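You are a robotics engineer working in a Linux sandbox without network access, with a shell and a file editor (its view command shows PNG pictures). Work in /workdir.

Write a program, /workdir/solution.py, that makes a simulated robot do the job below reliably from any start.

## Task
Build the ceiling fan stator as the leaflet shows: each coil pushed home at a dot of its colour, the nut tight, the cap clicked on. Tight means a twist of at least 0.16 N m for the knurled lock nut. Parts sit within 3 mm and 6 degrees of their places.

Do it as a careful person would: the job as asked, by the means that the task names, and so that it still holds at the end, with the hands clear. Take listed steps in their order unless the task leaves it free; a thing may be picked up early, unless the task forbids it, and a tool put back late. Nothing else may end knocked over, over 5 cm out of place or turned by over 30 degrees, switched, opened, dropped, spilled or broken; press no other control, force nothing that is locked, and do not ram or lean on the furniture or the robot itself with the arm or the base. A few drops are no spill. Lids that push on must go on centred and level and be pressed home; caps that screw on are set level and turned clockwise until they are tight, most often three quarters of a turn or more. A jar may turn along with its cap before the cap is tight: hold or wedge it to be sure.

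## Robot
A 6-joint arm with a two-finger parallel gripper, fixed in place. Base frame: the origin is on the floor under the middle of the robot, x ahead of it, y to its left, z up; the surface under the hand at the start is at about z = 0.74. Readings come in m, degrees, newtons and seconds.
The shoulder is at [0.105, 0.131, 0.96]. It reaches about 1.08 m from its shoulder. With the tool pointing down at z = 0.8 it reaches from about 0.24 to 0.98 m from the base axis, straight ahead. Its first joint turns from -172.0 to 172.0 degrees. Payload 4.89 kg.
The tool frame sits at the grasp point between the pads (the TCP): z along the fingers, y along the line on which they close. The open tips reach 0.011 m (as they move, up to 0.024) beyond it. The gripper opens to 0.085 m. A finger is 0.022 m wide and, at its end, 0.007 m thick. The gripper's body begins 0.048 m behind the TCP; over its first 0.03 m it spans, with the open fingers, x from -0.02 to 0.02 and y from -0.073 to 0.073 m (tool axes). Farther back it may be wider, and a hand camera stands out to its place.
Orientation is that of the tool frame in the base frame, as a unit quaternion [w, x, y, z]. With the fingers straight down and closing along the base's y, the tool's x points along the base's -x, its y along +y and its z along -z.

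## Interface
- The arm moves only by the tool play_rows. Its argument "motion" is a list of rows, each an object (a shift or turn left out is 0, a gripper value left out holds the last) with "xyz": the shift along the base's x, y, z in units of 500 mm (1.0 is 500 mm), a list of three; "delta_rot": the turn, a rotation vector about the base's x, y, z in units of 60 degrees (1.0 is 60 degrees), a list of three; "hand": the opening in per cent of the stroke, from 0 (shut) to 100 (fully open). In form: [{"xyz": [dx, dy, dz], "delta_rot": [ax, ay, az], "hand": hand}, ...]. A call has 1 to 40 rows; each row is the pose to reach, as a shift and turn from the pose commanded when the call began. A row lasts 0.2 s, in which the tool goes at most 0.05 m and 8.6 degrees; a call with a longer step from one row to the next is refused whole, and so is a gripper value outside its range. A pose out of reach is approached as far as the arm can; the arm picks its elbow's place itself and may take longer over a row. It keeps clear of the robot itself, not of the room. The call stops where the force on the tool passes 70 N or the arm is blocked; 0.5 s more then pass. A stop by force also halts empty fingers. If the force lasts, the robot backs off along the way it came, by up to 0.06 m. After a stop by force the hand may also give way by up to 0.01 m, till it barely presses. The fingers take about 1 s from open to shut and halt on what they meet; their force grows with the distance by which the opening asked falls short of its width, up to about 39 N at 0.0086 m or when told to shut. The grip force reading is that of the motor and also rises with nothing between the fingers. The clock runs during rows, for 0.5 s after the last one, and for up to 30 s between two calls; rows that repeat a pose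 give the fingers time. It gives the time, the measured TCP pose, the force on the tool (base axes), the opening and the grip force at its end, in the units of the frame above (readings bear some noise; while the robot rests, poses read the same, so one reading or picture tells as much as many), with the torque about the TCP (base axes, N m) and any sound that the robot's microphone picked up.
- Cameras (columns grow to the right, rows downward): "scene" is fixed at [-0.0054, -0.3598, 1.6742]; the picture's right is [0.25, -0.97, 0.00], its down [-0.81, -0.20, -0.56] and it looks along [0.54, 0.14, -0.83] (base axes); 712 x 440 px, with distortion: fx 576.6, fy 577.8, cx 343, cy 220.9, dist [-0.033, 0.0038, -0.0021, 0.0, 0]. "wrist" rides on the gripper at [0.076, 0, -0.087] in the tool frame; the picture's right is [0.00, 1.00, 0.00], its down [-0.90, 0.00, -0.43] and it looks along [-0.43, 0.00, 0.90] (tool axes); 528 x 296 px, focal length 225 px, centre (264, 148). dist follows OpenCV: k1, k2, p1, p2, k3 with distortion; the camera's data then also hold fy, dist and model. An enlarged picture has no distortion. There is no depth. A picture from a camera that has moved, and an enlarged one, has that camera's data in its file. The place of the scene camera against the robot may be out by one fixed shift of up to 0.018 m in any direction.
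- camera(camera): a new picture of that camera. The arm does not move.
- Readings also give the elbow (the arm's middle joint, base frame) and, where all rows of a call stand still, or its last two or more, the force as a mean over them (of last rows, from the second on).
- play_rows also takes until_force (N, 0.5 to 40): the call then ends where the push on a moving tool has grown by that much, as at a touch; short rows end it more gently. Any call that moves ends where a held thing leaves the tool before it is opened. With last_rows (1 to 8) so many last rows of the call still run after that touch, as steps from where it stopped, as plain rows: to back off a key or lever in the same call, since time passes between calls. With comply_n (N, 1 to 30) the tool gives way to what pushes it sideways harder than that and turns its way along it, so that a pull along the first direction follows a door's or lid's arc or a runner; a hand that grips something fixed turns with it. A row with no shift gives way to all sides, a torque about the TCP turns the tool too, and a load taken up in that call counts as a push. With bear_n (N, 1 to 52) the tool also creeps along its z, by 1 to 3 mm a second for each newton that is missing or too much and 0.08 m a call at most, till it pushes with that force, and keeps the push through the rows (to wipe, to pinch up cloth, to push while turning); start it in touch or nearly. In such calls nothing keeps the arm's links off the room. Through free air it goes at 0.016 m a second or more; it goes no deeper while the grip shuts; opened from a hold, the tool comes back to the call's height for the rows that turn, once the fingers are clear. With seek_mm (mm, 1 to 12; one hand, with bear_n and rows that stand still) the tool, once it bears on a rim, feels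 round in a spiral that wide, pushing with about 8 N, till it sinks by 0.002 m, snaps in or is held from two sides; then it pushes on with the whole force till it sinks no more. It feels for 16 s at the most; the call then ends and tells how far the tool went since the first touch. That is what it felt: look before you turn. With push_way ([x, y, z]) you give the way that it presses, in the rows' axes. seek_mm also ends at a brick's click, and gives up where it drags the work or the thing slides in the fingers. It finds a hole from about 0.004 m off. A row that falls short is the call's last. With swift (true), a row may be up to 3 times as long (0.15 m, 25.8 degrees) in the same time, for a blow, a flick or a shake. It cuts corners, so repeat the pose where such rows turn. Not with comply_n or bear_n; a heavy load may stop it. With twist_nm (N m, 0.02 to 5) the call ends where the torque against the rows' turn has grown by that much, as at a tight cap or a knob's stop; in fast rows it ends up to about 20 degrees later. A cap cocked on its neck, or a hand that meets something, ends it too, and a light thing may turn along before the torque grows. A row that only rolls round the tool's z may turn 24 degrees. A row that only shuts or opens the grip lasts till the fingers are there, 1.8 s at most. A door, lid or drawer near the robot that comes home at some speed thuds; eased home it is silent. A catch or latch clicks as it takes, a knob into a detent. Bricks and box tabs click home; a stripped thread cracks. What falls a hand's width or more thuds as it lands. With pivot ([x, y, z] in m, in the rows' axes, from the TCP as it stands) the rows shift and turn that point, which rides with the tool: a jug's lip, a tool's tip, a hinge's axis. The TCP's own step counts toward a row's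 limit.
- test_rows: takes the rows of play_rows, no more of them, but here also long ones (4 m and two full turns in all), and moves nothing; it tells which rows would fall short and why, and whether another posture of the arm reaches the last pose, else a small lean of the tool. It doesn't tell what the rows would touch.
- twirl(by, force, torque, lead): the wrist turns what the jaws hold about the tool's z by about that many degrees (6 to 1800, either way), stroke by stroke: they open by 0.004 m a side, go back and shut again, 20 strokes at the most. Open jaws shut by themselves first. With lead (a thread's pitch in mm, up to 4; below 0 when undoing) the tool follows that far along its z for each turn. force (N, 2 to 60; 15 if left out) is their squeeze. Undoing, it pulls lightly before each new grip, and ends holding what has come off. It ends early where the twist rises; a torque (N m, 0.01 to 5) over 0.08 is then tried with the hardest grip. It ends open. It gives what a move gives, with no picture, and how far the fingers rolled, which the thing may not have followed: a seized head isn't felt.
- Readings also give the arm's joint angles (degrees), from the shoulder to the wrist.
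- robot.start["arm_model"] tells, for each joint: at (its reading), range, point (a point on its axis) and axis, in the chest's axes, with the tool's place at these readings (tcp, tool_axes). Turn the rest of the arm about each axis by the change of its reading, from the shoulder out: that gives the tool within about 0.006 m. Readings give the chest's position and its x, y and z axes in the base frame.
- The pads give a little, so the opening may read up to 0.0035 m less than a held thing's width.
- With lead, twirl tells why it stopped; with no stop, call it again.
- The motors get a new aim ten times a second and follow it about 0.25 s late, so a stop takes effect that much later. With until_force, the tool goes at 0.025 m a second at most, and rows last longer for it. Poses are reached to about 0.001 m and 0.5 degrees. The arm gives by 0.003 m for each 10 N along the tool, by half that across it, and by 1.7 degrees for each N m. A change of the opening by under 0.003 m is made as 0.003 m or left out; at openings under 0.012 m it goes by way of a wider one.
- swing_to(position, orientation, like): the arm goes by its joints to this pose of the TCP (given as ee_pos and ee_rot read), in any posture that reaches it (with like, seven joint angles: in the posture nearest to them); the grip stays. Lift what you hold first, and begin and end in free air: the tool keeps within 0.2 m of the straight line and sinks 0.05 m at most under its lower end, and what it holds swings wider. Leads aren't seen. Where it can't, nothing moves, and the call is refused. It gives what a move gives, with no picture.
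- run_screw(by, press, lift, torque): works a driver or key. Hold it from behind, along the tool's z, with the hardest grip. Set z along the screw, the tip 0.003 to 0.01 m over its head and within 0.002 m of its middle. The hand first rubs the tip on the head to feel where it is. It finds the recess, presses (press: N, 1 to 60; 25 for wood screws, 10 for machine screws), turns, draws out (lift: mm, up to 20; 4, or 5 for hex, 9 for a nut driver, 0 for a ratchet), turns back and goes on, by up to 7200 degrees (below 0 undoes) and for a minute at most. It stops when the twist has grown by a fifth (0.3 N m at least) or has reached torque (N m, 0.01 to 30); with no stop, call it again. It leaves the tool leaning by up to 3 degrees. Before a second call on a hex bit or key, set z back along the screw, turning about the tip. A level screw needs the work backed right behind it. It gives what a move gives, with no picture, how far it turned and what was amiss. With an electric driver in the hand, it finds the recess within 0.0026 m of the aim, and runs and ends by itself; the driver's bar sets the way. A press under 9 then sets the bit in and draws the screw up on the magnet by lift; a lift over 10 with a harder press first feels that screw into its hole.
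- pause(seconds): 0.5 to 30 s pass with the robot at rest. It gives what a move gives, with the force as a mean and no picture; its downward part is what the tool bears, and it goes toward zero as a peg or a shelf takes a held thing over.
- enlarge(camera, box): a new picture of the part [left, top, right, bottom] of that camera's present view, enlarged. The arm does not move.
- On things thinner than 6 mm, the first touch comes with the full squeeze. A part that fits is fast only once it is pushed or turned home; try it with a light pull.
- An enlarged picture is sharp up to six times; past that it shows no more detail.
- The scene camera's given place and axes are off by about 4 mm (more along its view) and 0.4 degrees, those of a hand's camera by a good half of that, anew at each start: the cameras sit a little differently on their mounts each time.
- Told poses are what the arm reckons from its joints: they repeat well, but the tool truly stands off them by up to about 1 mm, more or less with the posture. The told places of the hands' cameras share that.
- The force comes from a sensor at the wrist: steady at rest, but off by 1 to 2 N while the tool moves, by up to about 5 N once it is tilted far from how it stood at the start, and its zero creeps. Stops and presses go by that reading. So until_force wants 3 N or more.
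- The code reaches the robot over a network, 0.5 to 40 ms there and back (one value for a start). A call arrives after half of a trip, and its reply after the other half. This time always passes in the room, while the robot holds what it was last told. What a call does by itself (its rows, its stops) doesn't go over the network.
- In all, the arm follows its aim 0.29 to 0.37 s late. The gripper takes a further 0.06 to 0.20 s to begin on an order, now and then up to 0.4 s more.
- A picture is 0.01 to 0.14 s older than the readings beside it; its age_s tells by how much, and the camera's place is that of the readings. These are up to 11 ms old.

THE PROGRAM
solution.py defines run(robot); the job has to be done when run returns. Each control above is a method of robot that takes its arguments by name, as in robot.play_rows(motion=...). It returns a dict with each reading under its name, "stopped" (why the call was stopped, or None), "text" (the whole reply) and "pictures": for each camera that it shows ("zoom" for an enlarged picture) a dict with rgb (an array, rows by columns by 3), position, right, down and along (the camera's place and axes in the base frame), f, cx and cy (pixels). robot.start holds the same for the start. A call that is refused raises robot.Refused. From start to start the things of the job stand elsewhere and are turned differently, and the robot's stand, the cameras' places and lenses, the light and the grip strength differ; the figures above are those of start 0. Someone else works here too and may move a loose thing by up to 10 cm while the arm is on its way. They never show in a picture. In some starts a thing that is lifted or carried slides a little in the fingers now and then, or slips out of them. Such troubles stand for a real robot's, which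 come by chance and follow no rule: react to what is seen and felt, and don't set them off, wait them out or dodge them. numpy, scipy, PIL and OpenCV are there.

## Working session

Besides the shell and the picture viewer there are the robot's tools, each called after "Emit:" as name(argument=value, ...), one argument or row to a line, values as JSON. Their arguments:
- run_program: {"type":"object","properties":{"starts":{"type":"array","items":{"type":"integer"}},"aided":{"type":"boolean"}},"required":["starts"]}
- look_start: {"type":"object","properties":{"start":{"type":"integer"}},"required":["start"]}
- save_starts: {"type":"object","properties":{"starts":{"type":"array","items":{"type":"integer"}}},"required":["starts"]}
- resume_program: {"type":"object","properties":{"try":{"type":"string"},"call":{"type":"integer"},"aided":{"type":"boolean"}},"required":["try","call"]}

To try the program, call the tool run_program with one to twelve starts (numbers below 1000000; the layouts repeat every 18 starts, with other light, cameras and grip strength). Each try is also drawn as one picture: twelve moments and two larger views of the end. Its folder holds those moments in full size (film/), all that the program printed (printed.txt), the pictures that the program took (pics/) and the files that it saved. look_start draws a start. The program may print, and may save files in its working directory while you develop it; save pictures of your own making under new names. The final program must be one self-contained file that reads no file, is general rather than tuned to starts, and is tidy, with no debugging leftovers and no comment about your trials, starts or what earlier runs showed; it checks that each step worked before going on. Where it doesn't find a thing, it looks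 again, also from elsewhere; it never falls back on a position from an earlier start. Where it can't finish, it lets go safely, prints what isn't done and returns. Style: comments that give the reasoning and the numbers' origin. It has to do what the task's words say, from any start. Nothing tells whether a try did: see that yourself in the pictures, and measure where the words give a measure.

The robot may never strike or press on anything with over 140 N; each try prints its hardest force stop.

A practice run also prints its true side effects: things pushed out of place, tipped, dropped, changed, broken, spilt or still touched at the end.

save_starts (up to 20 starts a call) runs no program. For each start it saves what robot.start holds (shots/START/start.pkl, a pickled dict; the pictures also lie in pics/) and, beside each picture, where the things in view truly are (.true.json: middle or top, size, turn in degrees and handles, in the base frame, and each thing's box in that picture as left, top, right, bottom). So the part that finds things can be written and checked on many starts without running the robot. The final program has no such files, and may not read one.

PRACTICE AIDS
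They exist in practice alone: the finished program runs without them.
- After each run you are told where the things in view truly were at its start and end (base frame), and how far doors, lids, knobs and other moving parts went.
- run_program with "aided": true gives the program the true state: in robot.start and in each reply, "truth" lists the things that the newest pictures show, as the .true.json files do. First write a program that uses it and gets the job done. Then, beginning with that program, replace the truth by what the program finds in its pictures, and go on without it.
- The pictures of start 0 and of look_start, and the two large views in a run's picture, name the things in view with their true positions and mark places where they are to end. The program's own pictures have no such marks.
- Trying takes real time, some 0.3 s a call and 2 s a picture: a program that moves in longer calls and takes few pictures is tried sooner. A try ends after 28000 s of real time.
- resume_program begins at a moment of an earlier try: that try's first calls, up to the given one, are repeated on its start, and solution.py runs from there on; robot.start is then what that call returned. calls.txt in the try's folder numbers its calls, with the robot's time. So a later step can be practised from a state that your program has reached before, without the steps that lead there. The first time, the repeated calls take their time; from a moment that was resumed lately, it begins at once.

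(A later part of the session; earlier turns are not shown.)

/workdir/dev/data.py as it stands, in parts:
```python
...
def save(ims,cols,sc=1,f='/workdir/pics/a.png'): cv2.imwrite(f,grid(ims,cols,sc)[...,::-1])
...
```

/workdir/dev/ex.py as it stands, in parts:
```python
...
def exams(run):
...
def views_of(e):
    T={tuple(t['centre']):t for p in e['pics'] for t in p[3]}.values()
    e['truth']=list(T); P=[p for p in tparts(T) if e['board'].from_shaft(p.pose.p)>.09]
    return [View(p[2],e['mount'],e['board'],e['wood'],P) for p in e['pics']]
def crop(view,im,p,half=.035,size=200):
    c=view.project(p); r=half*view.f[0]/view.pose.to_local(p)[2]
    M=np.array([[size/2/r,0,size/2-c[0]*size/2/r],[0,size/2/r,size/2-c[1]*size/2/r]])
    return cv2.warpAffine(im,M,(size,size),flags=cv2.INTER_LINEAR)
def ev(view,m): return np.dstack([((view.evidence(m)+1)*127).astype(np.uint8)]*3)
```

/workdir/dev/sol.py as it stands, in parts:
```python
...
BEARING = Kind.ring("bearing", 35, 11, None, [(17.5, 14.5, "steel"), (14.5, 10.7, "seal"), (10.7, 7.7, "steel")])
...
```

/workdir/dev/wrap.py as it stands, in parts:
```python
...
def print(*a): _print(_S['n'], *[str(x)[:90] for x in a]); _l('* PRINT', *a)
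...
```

Emit:
run_program(
  starts=[66,61],
  aided=true,
)

```text
start 66: the program ran to its end; ended at 270 s after 168 calls; force stops 0; side effects: cf washer is still touched; picture: runs/025_start66/film.png
truly, at the start (base frame, m): red coil middle [0.865, -0.232, 0.766], turned -89.0 degrees; red coil middle [0.922, -0.19, 0.766], turned -142.0 degrees; yellow coil middle [0.885, -0.08, 0.766], turned -10.0 degrees; yellow coil middle [0.824, -0.166, 0.766], turned -135.0 degrees; blue coil middle [0.765, -0.002, 0.766], turned -122.0 degrees; blue coil middle [0.844, -0.054, 0.766], turned -136.0 degrees; red coil middle [0.778, -0.043, 0.766], turned -135.0 degrees; red coil middle [0.863, -0.127, 0.766], turned -135.0 degrees; yellow coil middle [0.781, -0.124, 0.766], turned -45.0 degrees; yellow coil middle [0.82, -0.085, 0.766], turned -45.0 degrees; blue coil middle [0.944, -0.131, 0.766], turned -45.0 degrees; blue coil middle [0.694, 0.005, 0.751], turned -124.0 degrees; joint cup middle [0.643, -0.393, 0.757], turned -55.0 degrees; shaft spacer middle [0.551, -0.47, 0.762], turned -120.0 degrees; shaft bearing middle [0.527, -0.528, 0.757], turned -149.0 degrees; fibre washer middle [0.498, -0.449, 0.763], turned -135.0 degrees
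truly, at the end (base frame, m): red coil middle [0.865, -0.232, 0.766], turned -89.0 degrees; red coil middle [0.922, -0.19, 0.766], turned -142.0 degrees; yellow coil middle [0.885, -0.08, 0.766], turned -10.0 degrees; yellow coil middle [0.824, -0.166, 0.766], turned -135.0 degrees; blue coil middle [0.765, -0.002, 0.766], turned -122.0 degrees; blue coil middle [0.844, -0.054, 0.766], turned -136.0 degrees; red coil middle [0.778, -0.043, 0.766], turned -135.0 degrees; red coil middle [0.863, -0.127, 0.766], turned -135.0 degrees; yellow coil middle [0.781, -0.124, 0.766], turned -45.0 degrees; yellow coil middle [0.82, -0.085, 0.766], turned -45.0 degrees; blue coil middle [0.944, -0.131, 0.766], turned -45.0 degrees; blue coil middle [0.694, 0.005, 0.751], turned -124.0 degrees; joint cup middle [0.643, -0.393, 0.757], turned -55.0 degrees; shaft spacer middle [0.551, -0.47, 0.762], turned -120.0 degrees; shaft bearing middle [0.527, -0.528, 0.757], turned -149.0 degrees; fibre washer middle [0.082, 0.106, 0.141], turned -25.0 degrees
step False
hoverstep False
base False
press4 False
press8 False
hover False
tilt-20 False
tilt-45 False
015)])
    ~~~~~~~~^^^^^^^^^^^^^^^^^^^^^^^^^^^^^^^^^^^^^^^^^^^^^^^^^^^^^^^^^^^^^^^^^^^^^^^^^^^^^
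  File "solution.py", line 787, in play
    self.reading = self.robot.play_rows(motion=rows, **options)
                   ~~~~~~~~~~~~~~~~~~~~^^^^^^^^^^^^^^^^^^^^^^^^
  File "solution.py", line 1798, in call
    try: r = f(**kw)
             ~^^^^^^
           ~~~~~~~~~~~~^^
Refused: row 1 steps farther than a row can; nothing moved

start 61: the program ran to its end; ended at 460 s after 309 calls; force stops 0; side effects: none; picture: runs/025_start61/film.png
truly, at the start (base frame, m): red coil middle [0.89, -0.305, 0.766], turned -112.0 degrees; red coil middle [0.905, -0.24, 0.766], turned -45.0 degrees; yellow coil middle [0.961, -0.133, 0.751], turned -47.0 degrees; yellow coil middle [0.789, -0.243, 0.766], turned -45.0 degrees; blue coil middle [0.854, -0.069, 0.766], turned 121.0 degrees; blue coil middle [0.859, -0.117, 0.766], turned -45.0 degrees; red coil middle [0.776, -0.145, 0.766], turned -132.0 degrees; red coil middle [0.863, -0.198, 0.766], turned -135.0 degrees; yellow coil middle [0.781, -0.194, 0.766], turned -45.0 degrees; yellow coil middle [0.82, -0.156, 0.766], turned -45.0 degrees; blue coil middle [0.95, -0.257, 0.766], turned -95.0 degrees; blue coil middle [0.706, -0.129, 0.766], turned -140.0 degrees; joint cup middle [0.665, -0.479, 0.757], turned -130.0 degrees; shaft spacer middle [0.61, -0.518, 0.762], turned -111.0 degrees; shaft bearing middle [0.588, -0.439, 0.757], turned 161.0 degrees; fibre washer middle [0.499, -0.52, 0.763], turned -135.0 degrees
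truly, at the end (base frame, m): red coil middle [0.89, -0.305, 0.766], turned -112.0 degrees; red coil middle [0.905, -0.24, 0.766], turned -45.0 degrees; yellow coil middle [0.961, -0.133, 0.751], turned -47.0 degrees; yellow coil middle [0.789, -0.243, 0.766], turned -45.0 degrees; blue coil middle [0.854, -0.069, 0.766], turned 121.0 degrees; blue coil middle [0.859, -0.117, 0.766], turned -45.0 degrees; red coil middle [0.776, -0.145, 0.766], turned -132.0 degrees; red coil middle [0.863, -0.198, 0.766], turned -135.0 degrees; yellow coil middle [0.781, -0.194, 0.766], turned -45.0 degrees; yellow coil middle [0.82, -0.156, 0.766], turned -45.0 degrees; blue coil middle [0.95, -0.257, 0.766], turned -95.0 degrees; blue coil middle [0.706, -0.129, 0.766], turned -140.0 degrees; joint cup middle [0.665, -0.479, 0.757], turned -130.0 degrees; shaft spacer middle [0.61, -0.518, 0.762], turned -111.0 degrees; shaft bearing middle [0.588, -0.439, 0.757], turned 161.0 degrees; fibre washer middle [0.509, -0.499, 0.753], turned -118.0 degrees
step False
hoverstep False
base False
press4 False
press8 False
hover False
tilt-20 False
tilt-45 False
gentle False
base False
press4 False
press8 False
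hover False
tilt-20 False
tilt-45 False
gentle False
base False
press4 False
press8 False
hover False
tilt-20 False
tilt-45 False
gentle False
```

```bash
cd /workdir && grep -h '^\* TRY' runs/025*/log.txt | sed 's/np.float64//g' | cut -c1-260; ls runs/025_start61/pics | tail -50 | head -60; tail -32 runs/025_start66/log.txt | cut -c1-200 | head -20
```

```text
* TRY step no z0 36.5 [((0.0), 1.3), (34.0, 0.3, (0.8), 2.2), (30.4, 1.1, (1.1), 2.8), (27.5, 1.5, (1.3), 3.4), (23.9, 0.9, (1.5), 3.7), (20.9, 0.0, (0.0), 0.6), (14.8, 0.0, (0.0), 0.1)] 14.8
* TRY hoverstep no z0 36.4 [((1.5), 0.3), (33.7, 0.1, (1.5), 0.5), (29.5, 0.1, (1.5), 0.4), (26.8, 0.0, (1.5), 0.4), (23.9, 0.2, (1.6), 0.6), (20.9, 0.0, (1.8), 0.7)] 20.9
* TRY base no z0 36.7 [((0.0), 1.6), (0.0, 28.2, (-0.1), 0.5)] 0.0
* TRY press4 no z0 33.1 [((-0.5), 7.9), (0.0, 28.0, (-4.1), 0.6)] 0.0
* TRY press8 no z0 33.1 [((-0.7), 17.4), (0.0, 24.8, (-7.3), 3.2)] 0.0
* TRY hover no z0 37.2 [((0.8), 0.5), (0.0, 27.5, (0.8), 0.3)] 0.0
* TRY tilt-20 no z0 37.7 [((-0.1), 5.5), (0.0, 26.2, (-1.7), 0.6)] 0.0
* TRY tilt-45 no z0 33.8 [((-0.2), 7.6), (0.0, 25.5, (-2.3), 2.9)] 0.0
* TRY gentle no z0 33.1 [((-0.3), 8.3), (29.5, 1.3, (0.3), 9.6), (24.5, 2.5, (0.5), 8.1)] 23.6
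* TRY base no z0 32.2 [((0.0), 1.3), (0.0, 28.3, (-0.3), 0.6)] 0.0
* TRY press4 no z0 37.1 [((-0.3), 9.2), (0.0, 27.9, (-4.0), 0.6)] 0.0
* TRY press8 no z0 37.2 [((-0.9), 15.9), (0.0, 25.6, (-7.9), 0.6)] 0.0
* TRY hover no z0 37.3 [((0.6), 0.6), (0.0, 26.4, (0.8), 0.5)] 0.0
* TRY tilt-20 no z0 33.4 [((-0.3), 3.8), (0.0, 28.3, (-1.7), 0.2)] 0.0
* TRY tilt-45 no z0 25.3 [((-0.7), 7.4), (0.0, 25.0, (0.9), 11.8)] 0.0
* TRY gentle no z0 37.0 [((-0.3), 8.9), (29.5, 2.3, (0.4), 9.4), (24.5, 2.6, (0.8), 9.0)] 23.6
* TRY base no z0 36.2 [((0.0), 1.0), (0.0, 24.1, (-0.4), 0.7)] 0.0
* TRY press4 no z0 32.9 [((-0.3), 9.2), (0.0, 27.6, (-4.4), 0.4)] 0.0
* TRY press8 no z0 36.9 [((-0.6), 15.5), (0.0, 27.9, (-7.7), 0.8)] 0.0
* TRY hover no z0 23.0 [((1.1), 0.9), (0.0, 25.1, (2.7), 4.7)] 0.0
* TRY tilt-20 no z0 35.3 [((0.0), 6.0), (0.0, 25.1, (-2.0), 1.1)] 0.0
* TRY tilt-45 no z0 38.0 [((0.0), 6.7), (0.0, 28.6, (-1.8), 1.5)] 0.0
* TRY gentle no z0 36.0 [((-2.9), 3.6), (29.5, 2.0, (-2.4), 4.0), (24.5, 2.6, (-2.2), 6.0)] 23.6
* TRY step no z0 22.7 [((0.0), 0.0), (33.8, 0.2, (0.7), 1.8), (30.2, 0.0, (1.0), 3.7), (25.6, 0.9, (1.1), 3.5), (25.6, 18.8, (1.2), 2.6), (25.2, 23.1, (1.2), 2.6), (25.2, 38.3, (1.2), 2.8)] 14.4
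* TRY hoverstep no z0 22.3 [((2.5), 0.0), (34.6, 0.0, (2.6), -0.1), (30.2, 0.1, (2.6), -0.1), (27.4, 0.1, (2.6), -0.2), (24.5, 0.4, (3.3), 2.6), (18.7, 0.9, (3.7), 4.4)] 21.6
* TRY base no z0 22.4 [((0.0), 0.1), (0.0, 29.7, (3.3), 8.2)] 0.0
* TRY press4 no z0 23.2 [((-0.1), 10.1), (25.2, 39.8, (0.6), 11.4)] 0.0
* TRY press8 no z0 23.0 [((0.4), 20.7), (0.0, 6.5, (2.7), 26.9)] 0.0
* TRY hover no z0 23.4 [((0.7), 0.2), (0.0, 30.5, (2.4), 4.6)] 0.0
* TRY tilt-20 no z0 25.4 [((-0.1), 6.6), (0.0, 29.3, (2.2), 3.2)] 0.0
* TRY tilt-45 no z0 24.1 [((-0.1), 6.3), (25.9, 39.8, (0.4), 7.6)] 0.0
115_zoom.json
115_zoom.png
117_zoom.json
117_zoom.png
119_zoom.json
119_zoom.png
125_wrist.json
125_wrist.png
135_wrist.json
135_wrist.png
146_wrist.json
146_wrist.png
158_wrist.json
158_wrist.png
170_wrist.json
170_wrist.png
180_wrist.json
180_wrist.png
191_wrist.json
191_wrist.png
202_wrist.json
202_wrist.png
211_wrist.json
211_wrist.png
221_wrist.json
221_wrist.png
231_wrist.json
231_wrist.png
242_wrist.json
242_wrist.png
252_wrist.json
252_wrist.png
262_wrist.json
262_wrist.png
274_wrist.json
274_wrist.png
284_wrist.json
284_wrist.png
293_wrist.json
293_wrist.png
304_wrist.json
304_wrist.png
316_wrist.json
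316_wrist.png
325_wrist.json
325_wrist.png
335_wrist.json
335_wrist.png
348_scene.json
348_scene.png
#160 262.2 play_ 40  [0.2801, -0.0543, 0.8031] [-0.9, 1.1, 0.2] 0.02 0.0346 0.1 
#161 264.9 play_ 40  [0.2518, -0.0319, 0.8024] [-1.1, 1.2, 0.5] 0.01 0.0346 0.0 ["out of reach, approached as far as the arm can: row 11 (row 11: the arm would meet the robot's body; short by "]
#162 265.8 play_ 30  [0.252, -0.0307, 0.8025] [-1.5, 1.2, 0.4] 0.0 0.0346 0.1 ["out of reach, approached as far as the arm can: row 1 (row 1: the arm would meet the robot's body; short by 0."]
#163 267.1 play_ 14 {'until_force': 4} [0.2518, -0.0308, 0.7957] [-1.5, 1.4, 0.6] 0.02 0.0346 0.1 ["out of reach, approached as far as the arm can: row 4 (row 4: the arm would meet the robot's body; s
#164 268.3 play_ 4  [0.2518, -0.0308, 0.7957] [-1.6, 1.4, 0.6] 0.01 0.0346 0.2 ["out of reach, approached as far as the arm can: row 3 (row 3: the arm would meet the robot's body; short by 0."]
#165 269.3 play_ 1  [0.2517, -0.0309, 0.7957] [-1.5, 1.2, 0.4] 0.01 0.0292 0.0 
#166 270.3 play_ 1  [0.2517, -0.0308, 0.7957] [-1.5, 1.2, 0.4] 0.01 0.0245 0.2 
#167 play_rows REFUSED row 1 steps farther than a row can; nothing moved
Traceback (most recent call last):
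  File "solution.py", line 1848, in run
    try: _run(_Robot(robot))
         ~~~~^^^^^^^^^^^^^^^
  File "solution.py", line 1902, in _run
    try: _try(b, name, p, h0 + (0, 25, -25, 50, -50)[i % 5], **kw)
         ~~~~^^^^^^^^^^^^^^^^^^^^^^^^^^^^^^^^^^^^^^^^^^^^^^^^^^^^^
  File "solution.py", line 1882, in _try
    arm.play([Pose(arm.pose.p + UP * h, R) for h in (.002, .005, .01, .015, .015, .015)])
    ~~~~~~~~^^^^^^^^^^^^^^^^^^^^^^^^^^^^^^^^^^^^^^^^^^^^^^^^^^^^^^^^^^^^^^^^^^^^^^^^^^^^^
  File "solution.py", line 787, in play
    self.reading = self.robot.play_rows(motion=rows, **options)
```

```bash
cd /workdir; grep '^\* ' runs/024_start64/log.txt | cut -c1-200 | head -40; echo; grep '^\* ' runs/024_start70/log.txt | tail -28 | cut -c1-220
```

```text
* stator [664.4, -240.8, 815.5] 44.88 [0.17, 0.51, -4.82, 1.11, 3.23, 1.33]
* survey 36.1s cloud 14392 board [-310.0, -124.0] [308.0, 165.0]
* examine red coil [0.824, -0.163, 0.766] tilt 0 yaw 121 q 0.65 rest 1 -> red coil [0.824, -0.164, 0.766] tilt 0 yaw 121 q 0.59 rest 1 [('red coil', [-0.1, -0.6, -0.2], -59.0, 0)] 1.4s
* pick red coil final True tilt 0 w 22.0 open 34.0 gap 7.2 skew 0 lean -0 then 0 roll 37
* load red coil -0.0 [([0.4, -0.5, -0.8], 0)]
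* load red coil -0.6 [([-0.0, 0.2, -1.5], 0)]
* MOUNTED 0 [0.0, 0.0]
* examine red coil [0.827, -0.093, 0.766] tilt 0 yaw 45 q 0.64 rest 1 -> red coil [0.827, -0.093, 0.766] tilt 0 yaw 45 q 0.65 rest 1 [('red coil', [0.2, -0.8, -0.2], -135.0, 0)] 1.3s
* pick red coil final True tilt -0 w 22.0 open 34.0 gap 6.5 skew 0 lean 0 then 0 roll -62
* load red coil 0.8 [([-1.0, 0.2, 0.3], 0)]
* INJECT red coil from shaft 156 z 0.827 [0.757, -0.115, 0.827]
* PRINT Trying again: the part slipped out of the fingers
* examine red coil [0.766, -0.114, 0.766] tilt 0 yaw 158 q 0.61 rest 1 -> red coil [0.766, -0.114, 0.766] tilt 0 yaw 158 q 0.69 rest 1 [('red coil', [-0.9, -0.5, -0.2], 157.0, 0)] 1.4s
* pick red coil final True tilt -0 w 22.0 open 34.0 gap 3.6 skew 0 lean -0 then -0 roll 2
* load red coil -0.0 [([-0.7, 0.6, -0.3], 0)]
* load red coil -0.8 [([0.1, -0.1, -0.4], 0)]
* MOUNTED 1 [0.0, 0.0]
* examine red coil [0.869, -0.134, 0.766] tilt 0 yaw 136 q 0.64 rest 1 -> red coil [0.869, -0.135, 0.766] tilt 0 yaw 135 q 0.59 rest 1 [('red coil', [-0.7, -0.2, -0.2], -45.0, 0)] 1.4s
* pick red coil final True tilt -0 w 22.0 open 34.0 gap 9.5 skew 0 lean -0 then -0 roll 26
* PRINT Trying again: the fingers did not close on the red coil
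* examine red coil [0.869, -0.135, 0.766] tilt 0 yaw 135 q 0.59 rest 1 -> None None 2.1s
* examine red coil [0.808, -0.18, 0.766] tilt 0 yaw 133 q 0.58 rest 1 -> red coil [0.807, -0.181, 0.766] tilt 0 yaw 133 q 0.62 rest 1 [('red coil', [-0.5, -1.1, -0.2], -48.0, 0)] 1.5s
* pick red coil final True tilt -0 w 22.0 open 34.0 gap 4.1 skew 0 lean -0 then 0 roll 24
* load red coil 0.8 [([0.5, -0.1, -0.0], 0)]
* load red coil 1.2 [([0.5, 0.1, 0.1], 0)]
* MOUNTED 6 [0.0, 0.0]
* examine red coil [0.709, 0.06, 0.754] tilt 0 yaw 87 q 0.52 rest 1 -> red coil [0.709, 0.06, 0.754] tilt 0 yaw 86 q 0.54 rest 1 [('red coil', [0.3, -0.4, -0.2], 86.0, 0)] 1.9s
* pick red coil final False tilt 10 w 22.0 open 34.0 gap 3.5 skew 0 lean 0 then 10 roll -97
* PRINT Trying again: the part slipped out of the fingers
* examine red coil [0.972, 0.013, 0.756] tilt 65 yaw 28 q 0.36 rest 0 -> None None 2.9s
* examine red coil [0.704, -0.19, 0.833] tilt 15 yaw 43 q 0.25 rest 0 -> None None 4.2s
* survey 15.0s cloud 24946 board [-310.0, -124.0] [308.0, 165.0]
* examine red coil [0.673, -0.182, 0.826] tilt 90 yaw 77 q 0.38 rest 1 -> None None 5.3s
* examine red coil [0.621, -0.273, 0.834] tilt 21 yaw 42 q 0.35 rest 0 -> None None 5.6s
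* examine red coil [0.723, -0.196, 0.768] tilt 11 yaw 45 q 0.42 rest 0 -> None None 5.6s
* examine red coil [0.619, -0.278, 0.832] tilt 10 yaw 44 q 0.34 rest 0 -> None None 4.6s
* examine red coil [0.7, -0.198, 0.832] tilt 11 yaw 45 q 0.35 rest 0 -> None None 5.7s
* survey 7.9s cloud 27538 board [-310.0, -124.0] [308.0, 165.0]
* examine red coil [0.637, -0.302, 0.77] tilt 49 yaw 41 q 0.37 rest 0 -> None None 5.8s
* examine red coil [0.72, -0.189, 0.769] tilt 16 yaw 46 q 0.43 rest 0 -> None None 5.2s

* let go spacer [-124.7, -154.1, -63.9]
* examine spacer [0.541, -0.395, 0.762] tilt 0 yaw -157 q 1.00 rest 1 -> spacer [0.541, -0.396, 0.762] tilt 0 yaw -0 q 0.61 rest 1 [('shaft spacer', [0.3, 0.1, 0.1], 47.0, 180)] 0.8s
* pick spacer final True tilt -0 w 23.0 open 35.0 gap 12.0 skew 0 lean 0 then -0 roll -7
* let go spacer [-0.6, 0.6, 3.3]
* touch spacer () -0.5 False
* examine bearing [0.367, -0.387, 0.755] tilt 38 yaw -121 q 0.27 rest 0 -> bearing [0.366, -0.388, 0.755] tilt 34 yaw -122 q 0.41 rest 0 [('shaft bearing', [0.4, 0.7, 0.5], 19.0, 36)] 0.8s
* pick bearing final False tilt -20 w 35.0 open 47.0 gap -0.3 skew 0 lean -8 then -54 roll -118
* PRINT Trying again: a finger met something on its way down
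* examine bearing [0.366, -0.388, 0.755] tilt 34 yaw -122 q 0.41 rest 0 -> bearing [0.366, -0.388, 0.755] tilt 34 yaw -119 q 0.40 rest 0 [('shaft bearing', [0.4, 0.6, 0.5], 19.0, 36)] 0.8s
* pick bearing final False tilt 0 w 35.0 open 48.7 gap 0.7 skew 18 lean 17 then -0 roll -32
* PRINT Trying again: the fingers did not close on the bearing
* examine bearing [0.578, -0.663, 0.758] tilt 61 yaw 62 q 0.21 rest 0 -> None None 0.7s
* examine bearing [0.366, -0.388, 0.755] tilt 34 yaw -119 q 0.40 rest 0 -> None None 1.6s
* examine bearing [0.368, -0.384, 0.758] tilt 65 yaw -158 q 0.21 rest 0 -> None None 0.8s
* survey 10.1s cloud 26977 board [-309.0, -125.0] [311.0, 161.0]
* examine bearing [0.44, -0.325, 0.758] tilt 0 yaw 0 q 0.40 rest 1 -> None None 1.8s
* examine bearing [0.74, -0.482, 0.758] tilt 64 yaw 145 q 0.32 rest 0 -> None None 1.9s
* examine bearing [0.889, 0.066, 0.757] tilt 54 yaw 120 q 0.27 rest 0 -> None None 0.8s
* examine bearing [0.645, -0.225, 0.841] tilt 90 yaw 41 q 0.22 rest 1 -> None None 1.1s
* examine bearing [0.73, -0.469, 0.758] tilt 62 yaw 97 q 0.15 rest 0 -> None None 1.0s
* survey 5.4s cloud 32822 board [-309.0, -125.0] [311.0, 161.0]
* examine bearing [0.975, 0.064, 0.758] tilt 80 yaw 62 q 0.14 rest 0 -> None None 0.8s
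* examine bearing [0.646, -0.229, 0.829] tilt 0 yaw 140 q 0.20 rest 1 -> None None 1.1s
* examine bearing [0.588, -0.673, 0.758] tilt 90 yaw -110 q 0.19 rest 1 -> None None 0.8s
* examine bearing [0.44, -0.325, 0.758] tilt 0 yaw -42 q 0.18 rest 1 -> None None 0.8s
* examine bearing [0.361, -0.391, 0.758] tilt 74 yaw 39 q 0.22 rest 0 -> None None 0.9s
* PRINT Gave up: no loose bearing is to be seen. Not done: bearing, washer, nut, cap, last check
* END [('red', 59.3, -6.8, 0), ('red', 58.8, -6.8, 0), ('yel', 59.5, -6.8, 0), ('yel', 59.2, -6.8, 0), ('blu', 59.1, -6.8, 0), ('blu', 59.6, -6.8, 0), ('red', 58.6, -6.8, 0), ('red', 58.8, -6.8, 0), ('yel', 59.1, -6.8, 0
```

```bash
cd /workdir && grep -n -A14 'pick red coil final False' runs/024_start64/log.txt | cut -c1-260; grep -n -A10 'pick bearing' runs/024_start70/log.txt | cut -c1-260
```

```text
228:* pick red coil final False tilt 10 w 22.0 open 34.0 gap 3.5 skew 0 lean 0 then 10 roll -97
229-#172 286.6 play_ 3  [0.7266, -0.0806, 0.9252] [0.1, 0.2, 0.0] -0.01 0.0853 0.2 
230-#173 289.9 play_ 13  [0.7086, 0.0493, 0.9255] [0.5, 0.2, -0.2] 0.02 0.0335 0.0 
231-#174 291.8 play_ 6  [0.7089, 0.0488, 0.8138] [0.2, 0.4, 0.4] 0.01 0.0335 0.0 
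232-#175 293.9 play_ 7 {'until_force': 5} [0.7089, 0.0549, 0.7798] [0.3, 0.5, 0.5] 0.02 0.0335 0.1 
233-#176 295.5 play_ 1  [0.7089, 0.0549, 0.7798] [0.3, 0.5, 0.5] 0.01 0.022 33.2 
234-#177 296.9 play_ 4  [0.7089, 0.055, 0.8149] [0.3, 0.3, -0.3] 0.01 0.0 18.3 ['stopped in row 4: the held thing left the tool; the commanded pose is now the measured one']
235-* PRINT Trying again: the part slipped out of the fingers
236-#178 298.3 play_ 1  [0.709, 0.055, 0.8149] [0.2, 0.5, -0.4] 0.0 0.022 0.1 ['heard: thud']
237-#179 300.8 play_ 9  [0.7092, 0.0547, 0.9358] [0.0, 0.5, -0.3] -0.01 0.022 0.0 
238-#180 302.1 play_ 3  [0.7091, 0.0547, 0.9357] [0.0, 0.1, -0.4] -0.01 0.022 0.0 
239-#181 306.1 play_ 16  [0.719, 0.0838, 1.0151] [-0.3, 0.0, -0.6] 0.0 0.0848 0.1 
240-#182 enlarge
241-#183 307.8 play_ 4  [0.6932, 0.0291, 1.0156] [0.2, 0.6, 0.2] 0.0 0.0848 0.0 
242-#184 enlarge
847:* pick bearing final False tilt -20 w 35.0 open 47.0 gap -0.3 skew 0 lean -8 then -54 roll -118
848-#710 1195.2 play_ 3  [0.5068, -0.4054, 0.9257] [-0.2, 0.0, -2.1] -0.02 0.0848 0.1 
849-#711 1200.0 play_ 21  [0.3701, -0.3679, 0.9255] [-1.3, -0.1, -1.1] 0.04 0.0468 0.1 
850-#712 1201.9 play_ 6  [0.3702, -0.3683, 0.8057] [-1.1, -0.8, -0.1] 0.02 0.0468 0.1 
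851-#713 1204.0 play_ 7 {'until_force': 5} [0.3679, -0.3783, 0.7798] [-1.0, -1.3, 1.3] 0.07 0.0468 0.1 ['stopped in row 7: the force on the tool changed by as much as was asked; the commanded pose now lies on the ro']
852-#714 1205.2 play_ 3  [0.3706, -0.3689, 0.806] [-1.2, 0.3, -1.2] 0.05 0.0468 0.0 
853-#715 1206.5 play_ 3  [0.3701, -0.3678, 0.806] [-0.7, 0.5, -1.4] 0.0 0.0468 0.1 
854-* PRINT Trying again: a finger met something on its way down
855-#716 1208.9 play_ 9  [0.3698, -0.3675, 0.9359] [-1.6, -0.2, -1.9] 0.06 0.0468 0.0 
856-#717 1213.9 play_ 21  [0.3407, -0.4056, 0.9257] [-1.3, 0.2, -0.9] 0.0 0.0848 0.1 
857-#718 1215.1 play_ 3  [0.3408, -0.4056, 0.9207] [-1.0, 0.7, -1.2] 0.02 0.0848 0.1 
--
868:* pick bearing final False tilt 0 w 35.0 open 48.7 gap 0.7 skew 18 lean 17 then -0 roll -32
869-#728 1231.5 play_ 3  [0.5062, -0.4058, 0.9258] [-1.2, 0.0, -1.4] 0.0 0.0848 0.0 
870-#729 1233.9 play_ 9  [0.3547, -0.3991, 0.9262] [-0.8, 0.2, -1.0] -0.01 0.0487 0.1 
871-#730 1235.8 play_ 6  [0.3546, -0.399, 0.8073] [-0.2, 0.0, -0.8] 0.02 0.0487 0.1 
872-#731 1237.8 play_ 7 {'until_force': 5} [0.362, -0.3919, 0.7741] [-0.6, 0.4, -1.0] -0.01 0.0487 0.1 
873-#732 1239.5 play_ 1  [0.3599, -0.3943, 0.7746] [-6.8, -5.3, -1.4] -0.04 0.0107 45.1 
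874-#733 1241.6 play_ 1  [0.3598, -0.3943, 0.7746] [-1.0, 0.7, -1.4] -0.03 0.0483 0.1 
875-#734 1242.8 play_ 3  [0.3547, -0.399, 0.8075] [-0.2, 0.2, -1.3] -0.03 0.0483 0.0 
876-* PRINT Trying again: the fingers did not close on the bearing
877-#735 1245.3 play_ 9  [0.3546, -0.399, 0.9352] [-0.3, 0.1, -1.6] -0.01 0.0483 0.0 
878-#736 1247.1 play_ 5  [0.3547, -0.399, 0.996] [-0.6, 0.2, -1.1] -0.04 0.0483 0.0 
```

View /workdir/runs/024_start64/film.png

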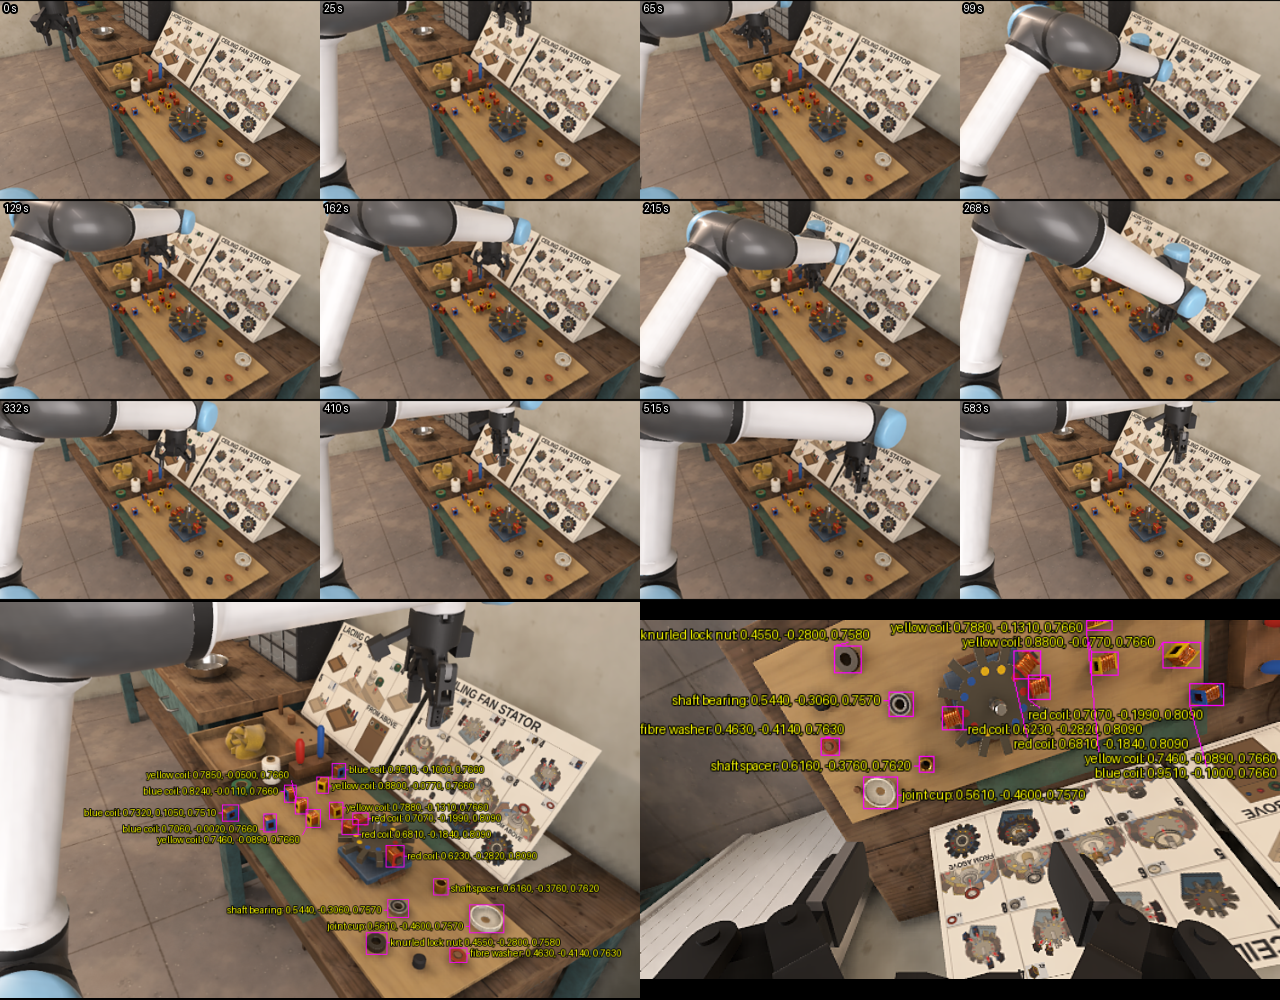

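```bash
cd /workdir && cat > dev/slips.py <<'E'
import glob,re,sys
picks=0
for f in sorted(glob.glob('runs/'+sys.argv[1]+'/log.txt')):
    L=open(f).read().split('\n'); n=0; out=[]
    for i,l in enumerate(L):
        if l.startswith('* pick'): n+=1; last=i
        if 'PRINT' in l and ('slipped' in l or 'slid too' in l) and not any('INJECT' in x for x in L[i-2:i]):
            calls=[x for x in L[last:i] if x.startswith('#') and 'play' in x]
            g=[k for k,x in enumerate(calls) if ' play_ 1 ' in x][0]
            t0=float(calls[g].split()[1]); t1=float(calls[-1].split()[1])
            pos=re.search(r'\[[-0-9., ]+\]',calls[-1]).group(0); p0=re.search(r'\[[-0-9., ]+\]',calls[g]).group(0)
            out.append('   %s | %s call %d of carry, %.1fs, from %s at %s %s'%(L[last][7:32],'SLID' if 'slid too' in l else '',len(calls)-g-1,t1-t0,p0,pos,'thud' if any('thud' in x for x in L[i-1:i+4]) else ''))
    picks+=n
    if out: print(f.split('/')[1],n,'picks','BUILT' if any('is built' in l for l in L) else 'fail'); print('\n'.join(out))
print(picks)
E
python3 dev/slips.py '0[12][0-9]_*' 2>&1 | tail -70
```

```text
   blue coil final False til |  call 4 of carry, 9.1s, from [0.7294, -0.1272, 0.778] at [0.7229, -0.1602, 0.7912] 
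017_start0 30 picks BUILT
   yellow coil final True ti |  call 3 of carry, 4.6s, from [0.7135, -0.1209, 0.785] at [0.693, -0.1855, 0.8708] 
017_start11 20 picks fail
   red coil final False tilt |  call 3 of carry, 6.4s, from [0.9819, -0.1688, 0.7837] at [0.9328, -0.2389, 0.8277] 
017_start12 21 picks fail
   red coil final True tilt  |  call 3 of carry, 7.1s, from [0.8885, -0.2039, 0.7844] at [0.7672, -0.368, 0.8714] 
   blue coil final False til |  call 2 of carry, 2.8s, from [0.7009, -0.0009, 0.7759] at [0.711, -0.0084, 0.8277] 
018_start23 47 picks BUILT
   spacer final True tilt -0 |  call 3 of carry, 4.5s, from [0.5051, -0.6526, 0.7845] at [0.5835, -0.5575, 0.8569] 
   bearing final True tilt 0 |  call 2 of carry, 3.2s, from [0.553, -0.4461, 0.7772] at [0.5531, -0.4462, 0.8273] 
   cap final False tilt 20 w |  call 3 of carry, 4.3s, from [0.4105, -0.5456, 0.7791] at [0.4397, -0.5313, 0.8274] 
   cap final True tilt 0 w 2 |  call 3 of carry, 4.6s, from [0.5773, -0.4768, 0.7803] at [0.5915, -0.4694, 0.8668] thud
018_start28 24 picks BUILT
   blue coil final True tilt |  call 1 of carry, 1.3s, from [0.9508, -0.1003, 0.784] at [0.9506, -0.1003, 0.8189] 
018_start30 22 picks BUILT
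   red coil final False tilt |  call 1 of carry, 1.3s, from [0.7765, -0.0418, 0.7833] at [0.7768, -0.0419, 0.8183] 
018_start32 24 picks BUILT
   joint cup final True tilt |  call 3 of carry, 4.4s, from [0.5565, -0.4576, 0.7763] at [0.5646, -0.4264, 0.8625] 
018_start33 5 picks fail
   red coil final False tilt |  call 1 of carry, 1.2s, from [0.7217, -0.0238, 0.7729] at [0.7052, -0.0143, 0.8018] thud
018_start35 21 picks fail
   yellow coil final True ti |  call 3 of carry, 7.5s, from [0.75, -0.1564, 0.7846] at [0.6559, -0.4491, 0.828] 
   yellow coil final False t |  call 1 of carry, 1.4s, from [0.6553, -0.4819, 0.7835] at [0.6551, -0.4818, 0.8191] 
   blue coil final False til |  call 1 of carry, 1.3s, from [0.8898, -0.1917, 0.7843] at [0.89, -0.1914, 0.82] 
018_start52 25 picks BUILT
   bearing final False tilt  |  call 1 of carry, 1.2s, from [0.3664, -0.3877, 0.7766] at [0.3715, -0.3865, 0.8077] 
019_start0 30 picks BUILT
   yellow coil final True ti |  call 1 of carry, 1.5s, from [0.7132, -0.121, 0.7845] at [0.7131, -0.1212, 0.8197] 
019_start15 30 picks BUILT
   red coil final True tilt  |  call 2 of carry, 3.0s, from [0.8842, -0.2816, 0.7839] at [0.885, -0.2819, 0.87] 
019_start17 26 picks BUILT
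   red coil final True tilt  |  call 3 of carry, 5.7s, from [0.8266, -0.2285, 0.7842] at [0.6818, -0.4485, 0.8283] 
019_start2 33 picks BUILT
   cap final True tilt -0 w  |  call 3 of carry, 4.1s, from [0.4493, -0.3012, 0.781] at [0.5457, -0.2643, 0.8558] 
019_start4 26 picks BUILT
   yellow coil final True ti |  call 3 of carry, 7.1s, from [0.7144, -0.2053, 0.7834] at [0.6208, -0.4845, 0.8272] 
   spacer final True tilt -0 |  call 1 of carry, 1.5s, from [0.4801, -0.5199, 0.7846] at [0.48, -0.5195, 0.8199] 
021_start60 41 picks fail
   red coil final True tilt  | SLID call 5 of carry, 10.5s, from [0.7741, -0.1397, 0.7838] at [0.8489, -0.1988, 0.8274] 
   yellow coil final True ti | SLID call 4 of carry, 6.4s, from [0.8527, -0.1248, 0.784] at [0.6941, -0.1993, 0.8272] 
   blue coil final True tilt | SLID call 4 of carry, 7.4s, from [0.9473, -0.1117, 0.784] at [0.6654, -0.2491, 0.8265] 
   blue coil final False til |  call 4 of carry, 8.5s, from [0.9315, -0.0448, 0.7781] at [0.9208, -0.0747, 0.8279] 
021_start68 39 picks BUILT
   yellow coil final True ti |  call 3 of carry, 4.4s, from [0.7774, -0.1538, 0.7843] at [0.7238, -0.2756, 0.8458] 
   yellow coil final False t |  call 2 of carry, 2.7s, from [0.7706, -0.2312, 0.7812] at [0.7703, -0.2309, 0.8273] 
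   yellow coil final False t |  call 4 of carry, 9.9s, from [0.7697, -0.2248, 0.7782] at [0.7627, -0.2101, 0.8276] 
   spacer final True tilt 0  |  call 3 of carry, 4.2s, from [0.3879, -0.4181, 0.7855] at [0.4834, -0.3683, 0.8717] 
   spacer final True tilt 0  |  call 2 of carry, 2.7s, from [0.4695, -0.4481, 0.7851] at [0.4693, -0.448, 0.8274] 
021_start69 42 picks fail
   washer final True tilt -0 |  call 1 of carry, 1.0s, from [0.5176, -0.5017, 0.7765] at [0.5182, -0.5016, 0.8083] 
021_start70 24 picks fail
   joint cup final True tilt |  call 3 of carry, 5.0s, from [0.5541, -0.331, 0.7766] at [0.568, -0.3199, 0.8629] 
024_start52 30 picks BUILT
   washer final True tilt -0 |  call 3 of carry, 4.4s, from [0.4643, -0.4118, 0.7843] at [0.5694, -0.3215, 0.8605] 
024_start59 24 picks BUILT
   blue coil final True tilt |  call 3 of carry, 4.5s, from [0.8342, -0.152, 0.7835] at [0.8245, -0.249, 0.8273] 
024_start60 33 picks fail
   red coil final True tilt  |  call 3 of carry, 4.3s, from [0.8587, -0.0207, 0.7843] at [0.8381, -0.1437, 0.8274] 
   yellow coil final True ti |  call 3 of carry, 5.8s, from [0.9494, -0.094, 0.7842] at [0.8489, -0.3548, 0.8454] 
   blue coil final True tilt |  call 3 of carry, 4.6s, from [0.9584, -0.1039, 0.7846] at [0.7984, -0.1567, 0.8265] 
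024_start61 36 picks fail
   blue coil final False til |  call 3 of carry, 4.7s, from [0.8547, -0.0702, 0.7848] at [0.8397, -0.0836, 0.828] 
024_start64 6 picks fail
   red coil final False tilt |  call 1 of carry, 1.4s, from [0.7089, 0.0549, 0.7798] at [0.7089, 0.055, 0.8149] thud
024_start68 33 picks BUILT
   yellow coil final True ti |  call 1 of carry, 1.3s, from [0.7703, -0.1654, 0.7838] at [0.7702, -0.1653, 0.8194] 
   blue coil final True tilt |  call 3 of carry, 4.4s, from [0.6214, -0.1019, 0.7836] at [0.5563, -0.1859, 0.8274] 
   blue coil final False til |  call 4 of carry, 13.8s, from [0.576, -0.1165, 0.7803] at [0.5976, -0.1313, 0.801] 
1707
```

```bash
cd /workdir && cat dev/ex.py dev/data.py | head -60; for r in 017_start16 018_start52 021_start70 023_start70 024_start52 024_start70; do echo == $r; grep '^\* ' runs/$r/log.txt 2>/dev/null | grep -A3 'bearing' | grep 'bearing\|PRINT' | cut -c1-200 | head -9; done
```

```text
# replay of examine records:  exams(run) -> list of dict(n, kind, guess, res, pics, truth, cloud)
import sys; sys.path.insert(0,'/workdir/dev')
from rec import *
NAME={'joint cup':'joint cup','shaft spacer':'spacer','shaft bearing':'bearing','fibre washer':'washer','knurled lock nut':'nut'}
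def tparts(T):
    out=[]
    for t in T:
        n=NAME.get(t['name'],t['name'])
        if n in KN: out.append(Part(KN[n],Pose(t['centre'],turn(UP,t['yaw'])),1,True))
    return out
def exams(run):
    R,board,mount,wood=load(run); out=[]
    for i,r in enumerate(R):
        if r[0]=='examine':
            pics=[x for x in R[:i] if x[0]=='pic']
            # a failed examine may be followed by a scan pair
            k=max(j for j in range(len(pics)) if pics[j][2]['f']>600 and j>=2 and abs(pics[j-1][2]['f']-450)<25)
            out.append(dict(n=r[1],kind=KN[r[2]],guess=r[3],res=r[4],pics=pics[k-2:k+1],cloud=r[5],board=board,mount=mount,wood=wood,run=run))
    return out
def views_of(e):
    T={tuple(t['centre']):t for p in e['pics'] for t in p[3]}.values()
    e['truth']=list(T); P=[p for p in tparts(T) if e['board'].from_shaft(p.pose.p)>.09]
    return [View(p[2],e['mount'],e['board'],e['wood'],P) for p in e['pics']]
def crop(view,im,p,half=.035,size=200):
    c=view.project(p); r=half*view.f[0]/view.pose.to_local(p)[2]
    M=np.array([[size/2/r,0,size/2-c[0]*size/2/r],[0,size/2/r,size/2-c[1]*size/2/r]])
    return cv2.warpAffine(im,M,(size,size),flags=cv2.INTER_LINEAR)
def ev(view,m): return np.dstack([((view.evidence(m)+1)*127).astype(np.uint8)]*3)
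import pickle,glob,numpy as np,cv2
def get(s):
    f=sorted(glob.glob(f'/workdir/runs/*_start{s}/data.pkl'))[-1]
    return pickle.load(open(f,'rb'))
def grid(ims,cols,sc=1):
    ims=[cv2.resize(np.ascontiguousarray(i if i.ndim==3 else np.dstack([i]*3)),None,fx=sc,fy=sc,interpolation=cv2.INTER_AREA if sc<1 else cv2.INTER_NEAREST) for i in ims]
    h=max(i.shape[0] for i in ims); w=max(i.shape[1] for i in ims)
    ims=[cv2.copyMakeBorder(i,0,h-i.shape[0],0,w-i.shape[1],0) for i in ims]
    while len(ims)%cols: ims.append(np.zeros_like(ims[0]))
    return np.vstack([np.hstack(ims[i:i+cols]) for i in range(0,len(ims),cols)])
def save(ims,cols,sc=1,f='/workdir/pics/a.png'): cv2.imwrite(f,grid(ims,cols,sc)[...,::-1])
def hview(pic,P,lo=0.73,hi=0.83):
    uv=np.rint(pic.project(P)).astype(int); h,w=pic.rgb.shape[:2]; ok=(uv>=0).all(1)&(uv[:,0]<w)&(uv[:,1]<h)
    g=np.zeros((h,w),np.uint8); m=np.zeros((h,w),bool); g[uv[ok,1],uv[ok,0]]=np.clip((P[ok,2]-lo)/(hi-lo)*255,0,255); m[uv[ok,1],uv[ok,0]]=1
    return cv2.applyColorMap(g,cv2.COLORMAP_TURBO)[...,::-1]*m[...,None].astype(np.uint8)
== 017_start16
* PRINT Gave up: no free spot on the board. Not done: spacer, bearing, washer, nut, cap
* PRINT While clearing off: no free spot on the board
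== 018_start52
* examine bearing [0.366, -0.387, 0.753] tilt 27 yaw -140 q 0.33 rest 0 -> bearing [0.366, -0.388, 0.754] tilt 35 yaw -119 q 0.52 rest 0 [('shaft bearing', [-0.4, 1.0, 0.2], 19.0, 36)] 0.7s
* pick bearing final False tilt -19 w 35.0 open 47.5 gap 3.6 skew 3 lean 17 then -50 roll -75
* let go bearing [-299.2, -146.9, -66.6]
* examine bearing [0.365, -0.387, 0.754] tilt 34 yaw 105 q 1.00 rest 1 -> bearing [0.363, -0.388, 0.753] tilt 30 yaw -160 q 0.53 rest 0 [('shaft bearing', [-0.4, 0.6, 0.2], 24.0, 31)] 0.7s
* pick bearing final False tilt -10 w 35.0 open 48.6 gap 1.3 skew 14 lean 0 then -36 roll -77
* PRINT Trying again: the part slipped out of the fingers
* examine bearing [0.745, -0.482, 0.758] tilt 78 yaw 119 q 0.25 rest 0 -> None None 0.7s
* examine bearing [0.648, -0.226, 0.833] tilt 90 yaw 50 q 0.21 rest 1 -> None None 0.6s
* examine bearing [0.648, -0.231, 0.821] tilt 0 yaw 174 q 0.16 rest 1 -> None None 0.7s
== 021_start70
* examine bearing [0.685, -0.546, 0.754] tilt 31 yaw -80 q 0.15 rest 0 -> None None 0.8s
* PRINT Gave up: no loose bearing is to be seen. Not done: bearing, washer, nut, cap, last check
== 023_start70
== 024_start52
* examine bearing [0.366, -0.387, 0.754] tilt 36 yaw -161 q 0.46 rest 0 -> bearing [0.366, -0.388, 0.754] tilt 35 yaw -140 q 0.65 rest 0 [('shaft bearing', [-0.3, 0.1, 0.3], 19.0, 37)] 0.7s
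* pick bearing final False tilt -10 w 35.0 open 47.0 gap 4.3 skew 0 lean 17 then 21 roll 30
* let go bearing [-209.5, -184.4, -50.1]
* examine bearing [0.455, -0.424, 0.771] tilt 0 yaw -13 q 1.00 rest 1 -> bearing [0.451, -0.426, 0.765] tilt 29 yaw -120 q 0.80 rest 0 [('shaft bearing', [-0.3, 1.1, 0.0], 26.0, 31)] 0.7s
* pick bearing final False tilt 0 w 35.0 open 47.0 gap 12.0 skew 0 lean -0 then 29 roll 76
* let go bearing [-116.1, -160.8, -60.6]
* examine bearing [0.548, -0.401, 0.76] tilt 0 yaw 114 q 1.00 rest 1 -> bearing [0.547, -0.4, 0.757] tilt 0 yaw 180 q 0.95 rest 1 [('shaft bearing', [-0.8, 0.5, 0.2], -171.0, 0)] 0.6s
* pick bearing final True tilt -0 w 35.0 open 47.0 gap 7.1 skew 0 lean 0 then 0 roll -7
* let go bearing [1.1, -0.9, 46.4]
== 024_start70
* examine bearing [0.367, -0.387, 0.755] tilt 38 yaw -121 q 0.27 rest 0 -> bearing [0.366, -0.388, 0.755] tilt 34 yaw -122 q 0.41 rest 0 [('shaft bearing', [0.4, 0.7, 0.5], 19.0, 36)] 0.8s
* pick bearing final False tilt -20 w 35.0 open 47.0 gap -0.3 skew 0 lean -8 then -54 roll -118
* PRINT Trying again: a finger met something on its way down
* examine bearing [0.366, -0.388, 0.755] tilt 34 yaw -122 q 0.41 rest 0 -> bearing [0.366, -0.388, 0.755] tilt 34 yaw -119 q 0.40 rest 0 [('shaft bearing', [0.4, 0.6, 0.5], 19.0, 36)] 0.8s
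* pick bearing final False tilt 0 w 35.0 open 48.7 gap 0.7 skew 18 lean 17 then -0 roll -32
* PRINT Trying again: the fingers did not close on the bearing
* examine bearing [0.578, -0.663, 0.758] tilt 61 yaw 62 q 0.21 rest 0 -> None None 0.7s
* examine bearing [0.366, -0.388, 0.755] tilt 34 yaw -119 q 0.40 rest 0 -> None None 1.6s
* examine bearing [0.368, -0.384, 0.758] tilt 65 yaw -158 q 0.21 rest 0 -> None None 0.8s
```

```bash
cd /workdir && cat > /tmp/v1.py <<'E'
import sys; sys.path.insert(0,'/workdir/dev')
from ex import *
ims=[]
for run,ks in (('024_start70',(0,3,4)),('024_start52',(0,))):
    E=[e for e in exams(run) if e['kind'] is BEARING]
    for k in ks:
        e=E[k]; V=views_of(e); print(run,k,e['guess'],[ (t['centre'],t['yaw'],t['tilt']) for t in e['truth'] if 'bear' in t['name']])
        for v in V: ims.append(crop(v,v.rgb,np.array([.365,-.387,.755]),.06,300))
        ims.append(crop(V[2],ev(V[2],'steel'),np.array([.365,-.387,.755]),.06,300))
save(ims,4)
E
export OMP_NUM_THREADS=1; python3 /tmp/v1.py
```

```text
024_start70 0 [ 0.36712958 -0.38698493  0.75522273] [([0.366, -0.389, 0.754], 19.0, 36)]
024_start70 3 [ 0.36643629 -0.38836302  0.75453371] [([0.365, -0.387, 0.757], -45.0, 90)]
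024_start70 4 [ 0.36807714 -0.38400192  0.75829884] [([0.365, -0.387, 0.757], -45.0, 90)]
024_start52 0 [ 0.36623271 -0.38731763  0.75433581] [([0.366, -0.388, 0.754], 19.0, 37)]
```

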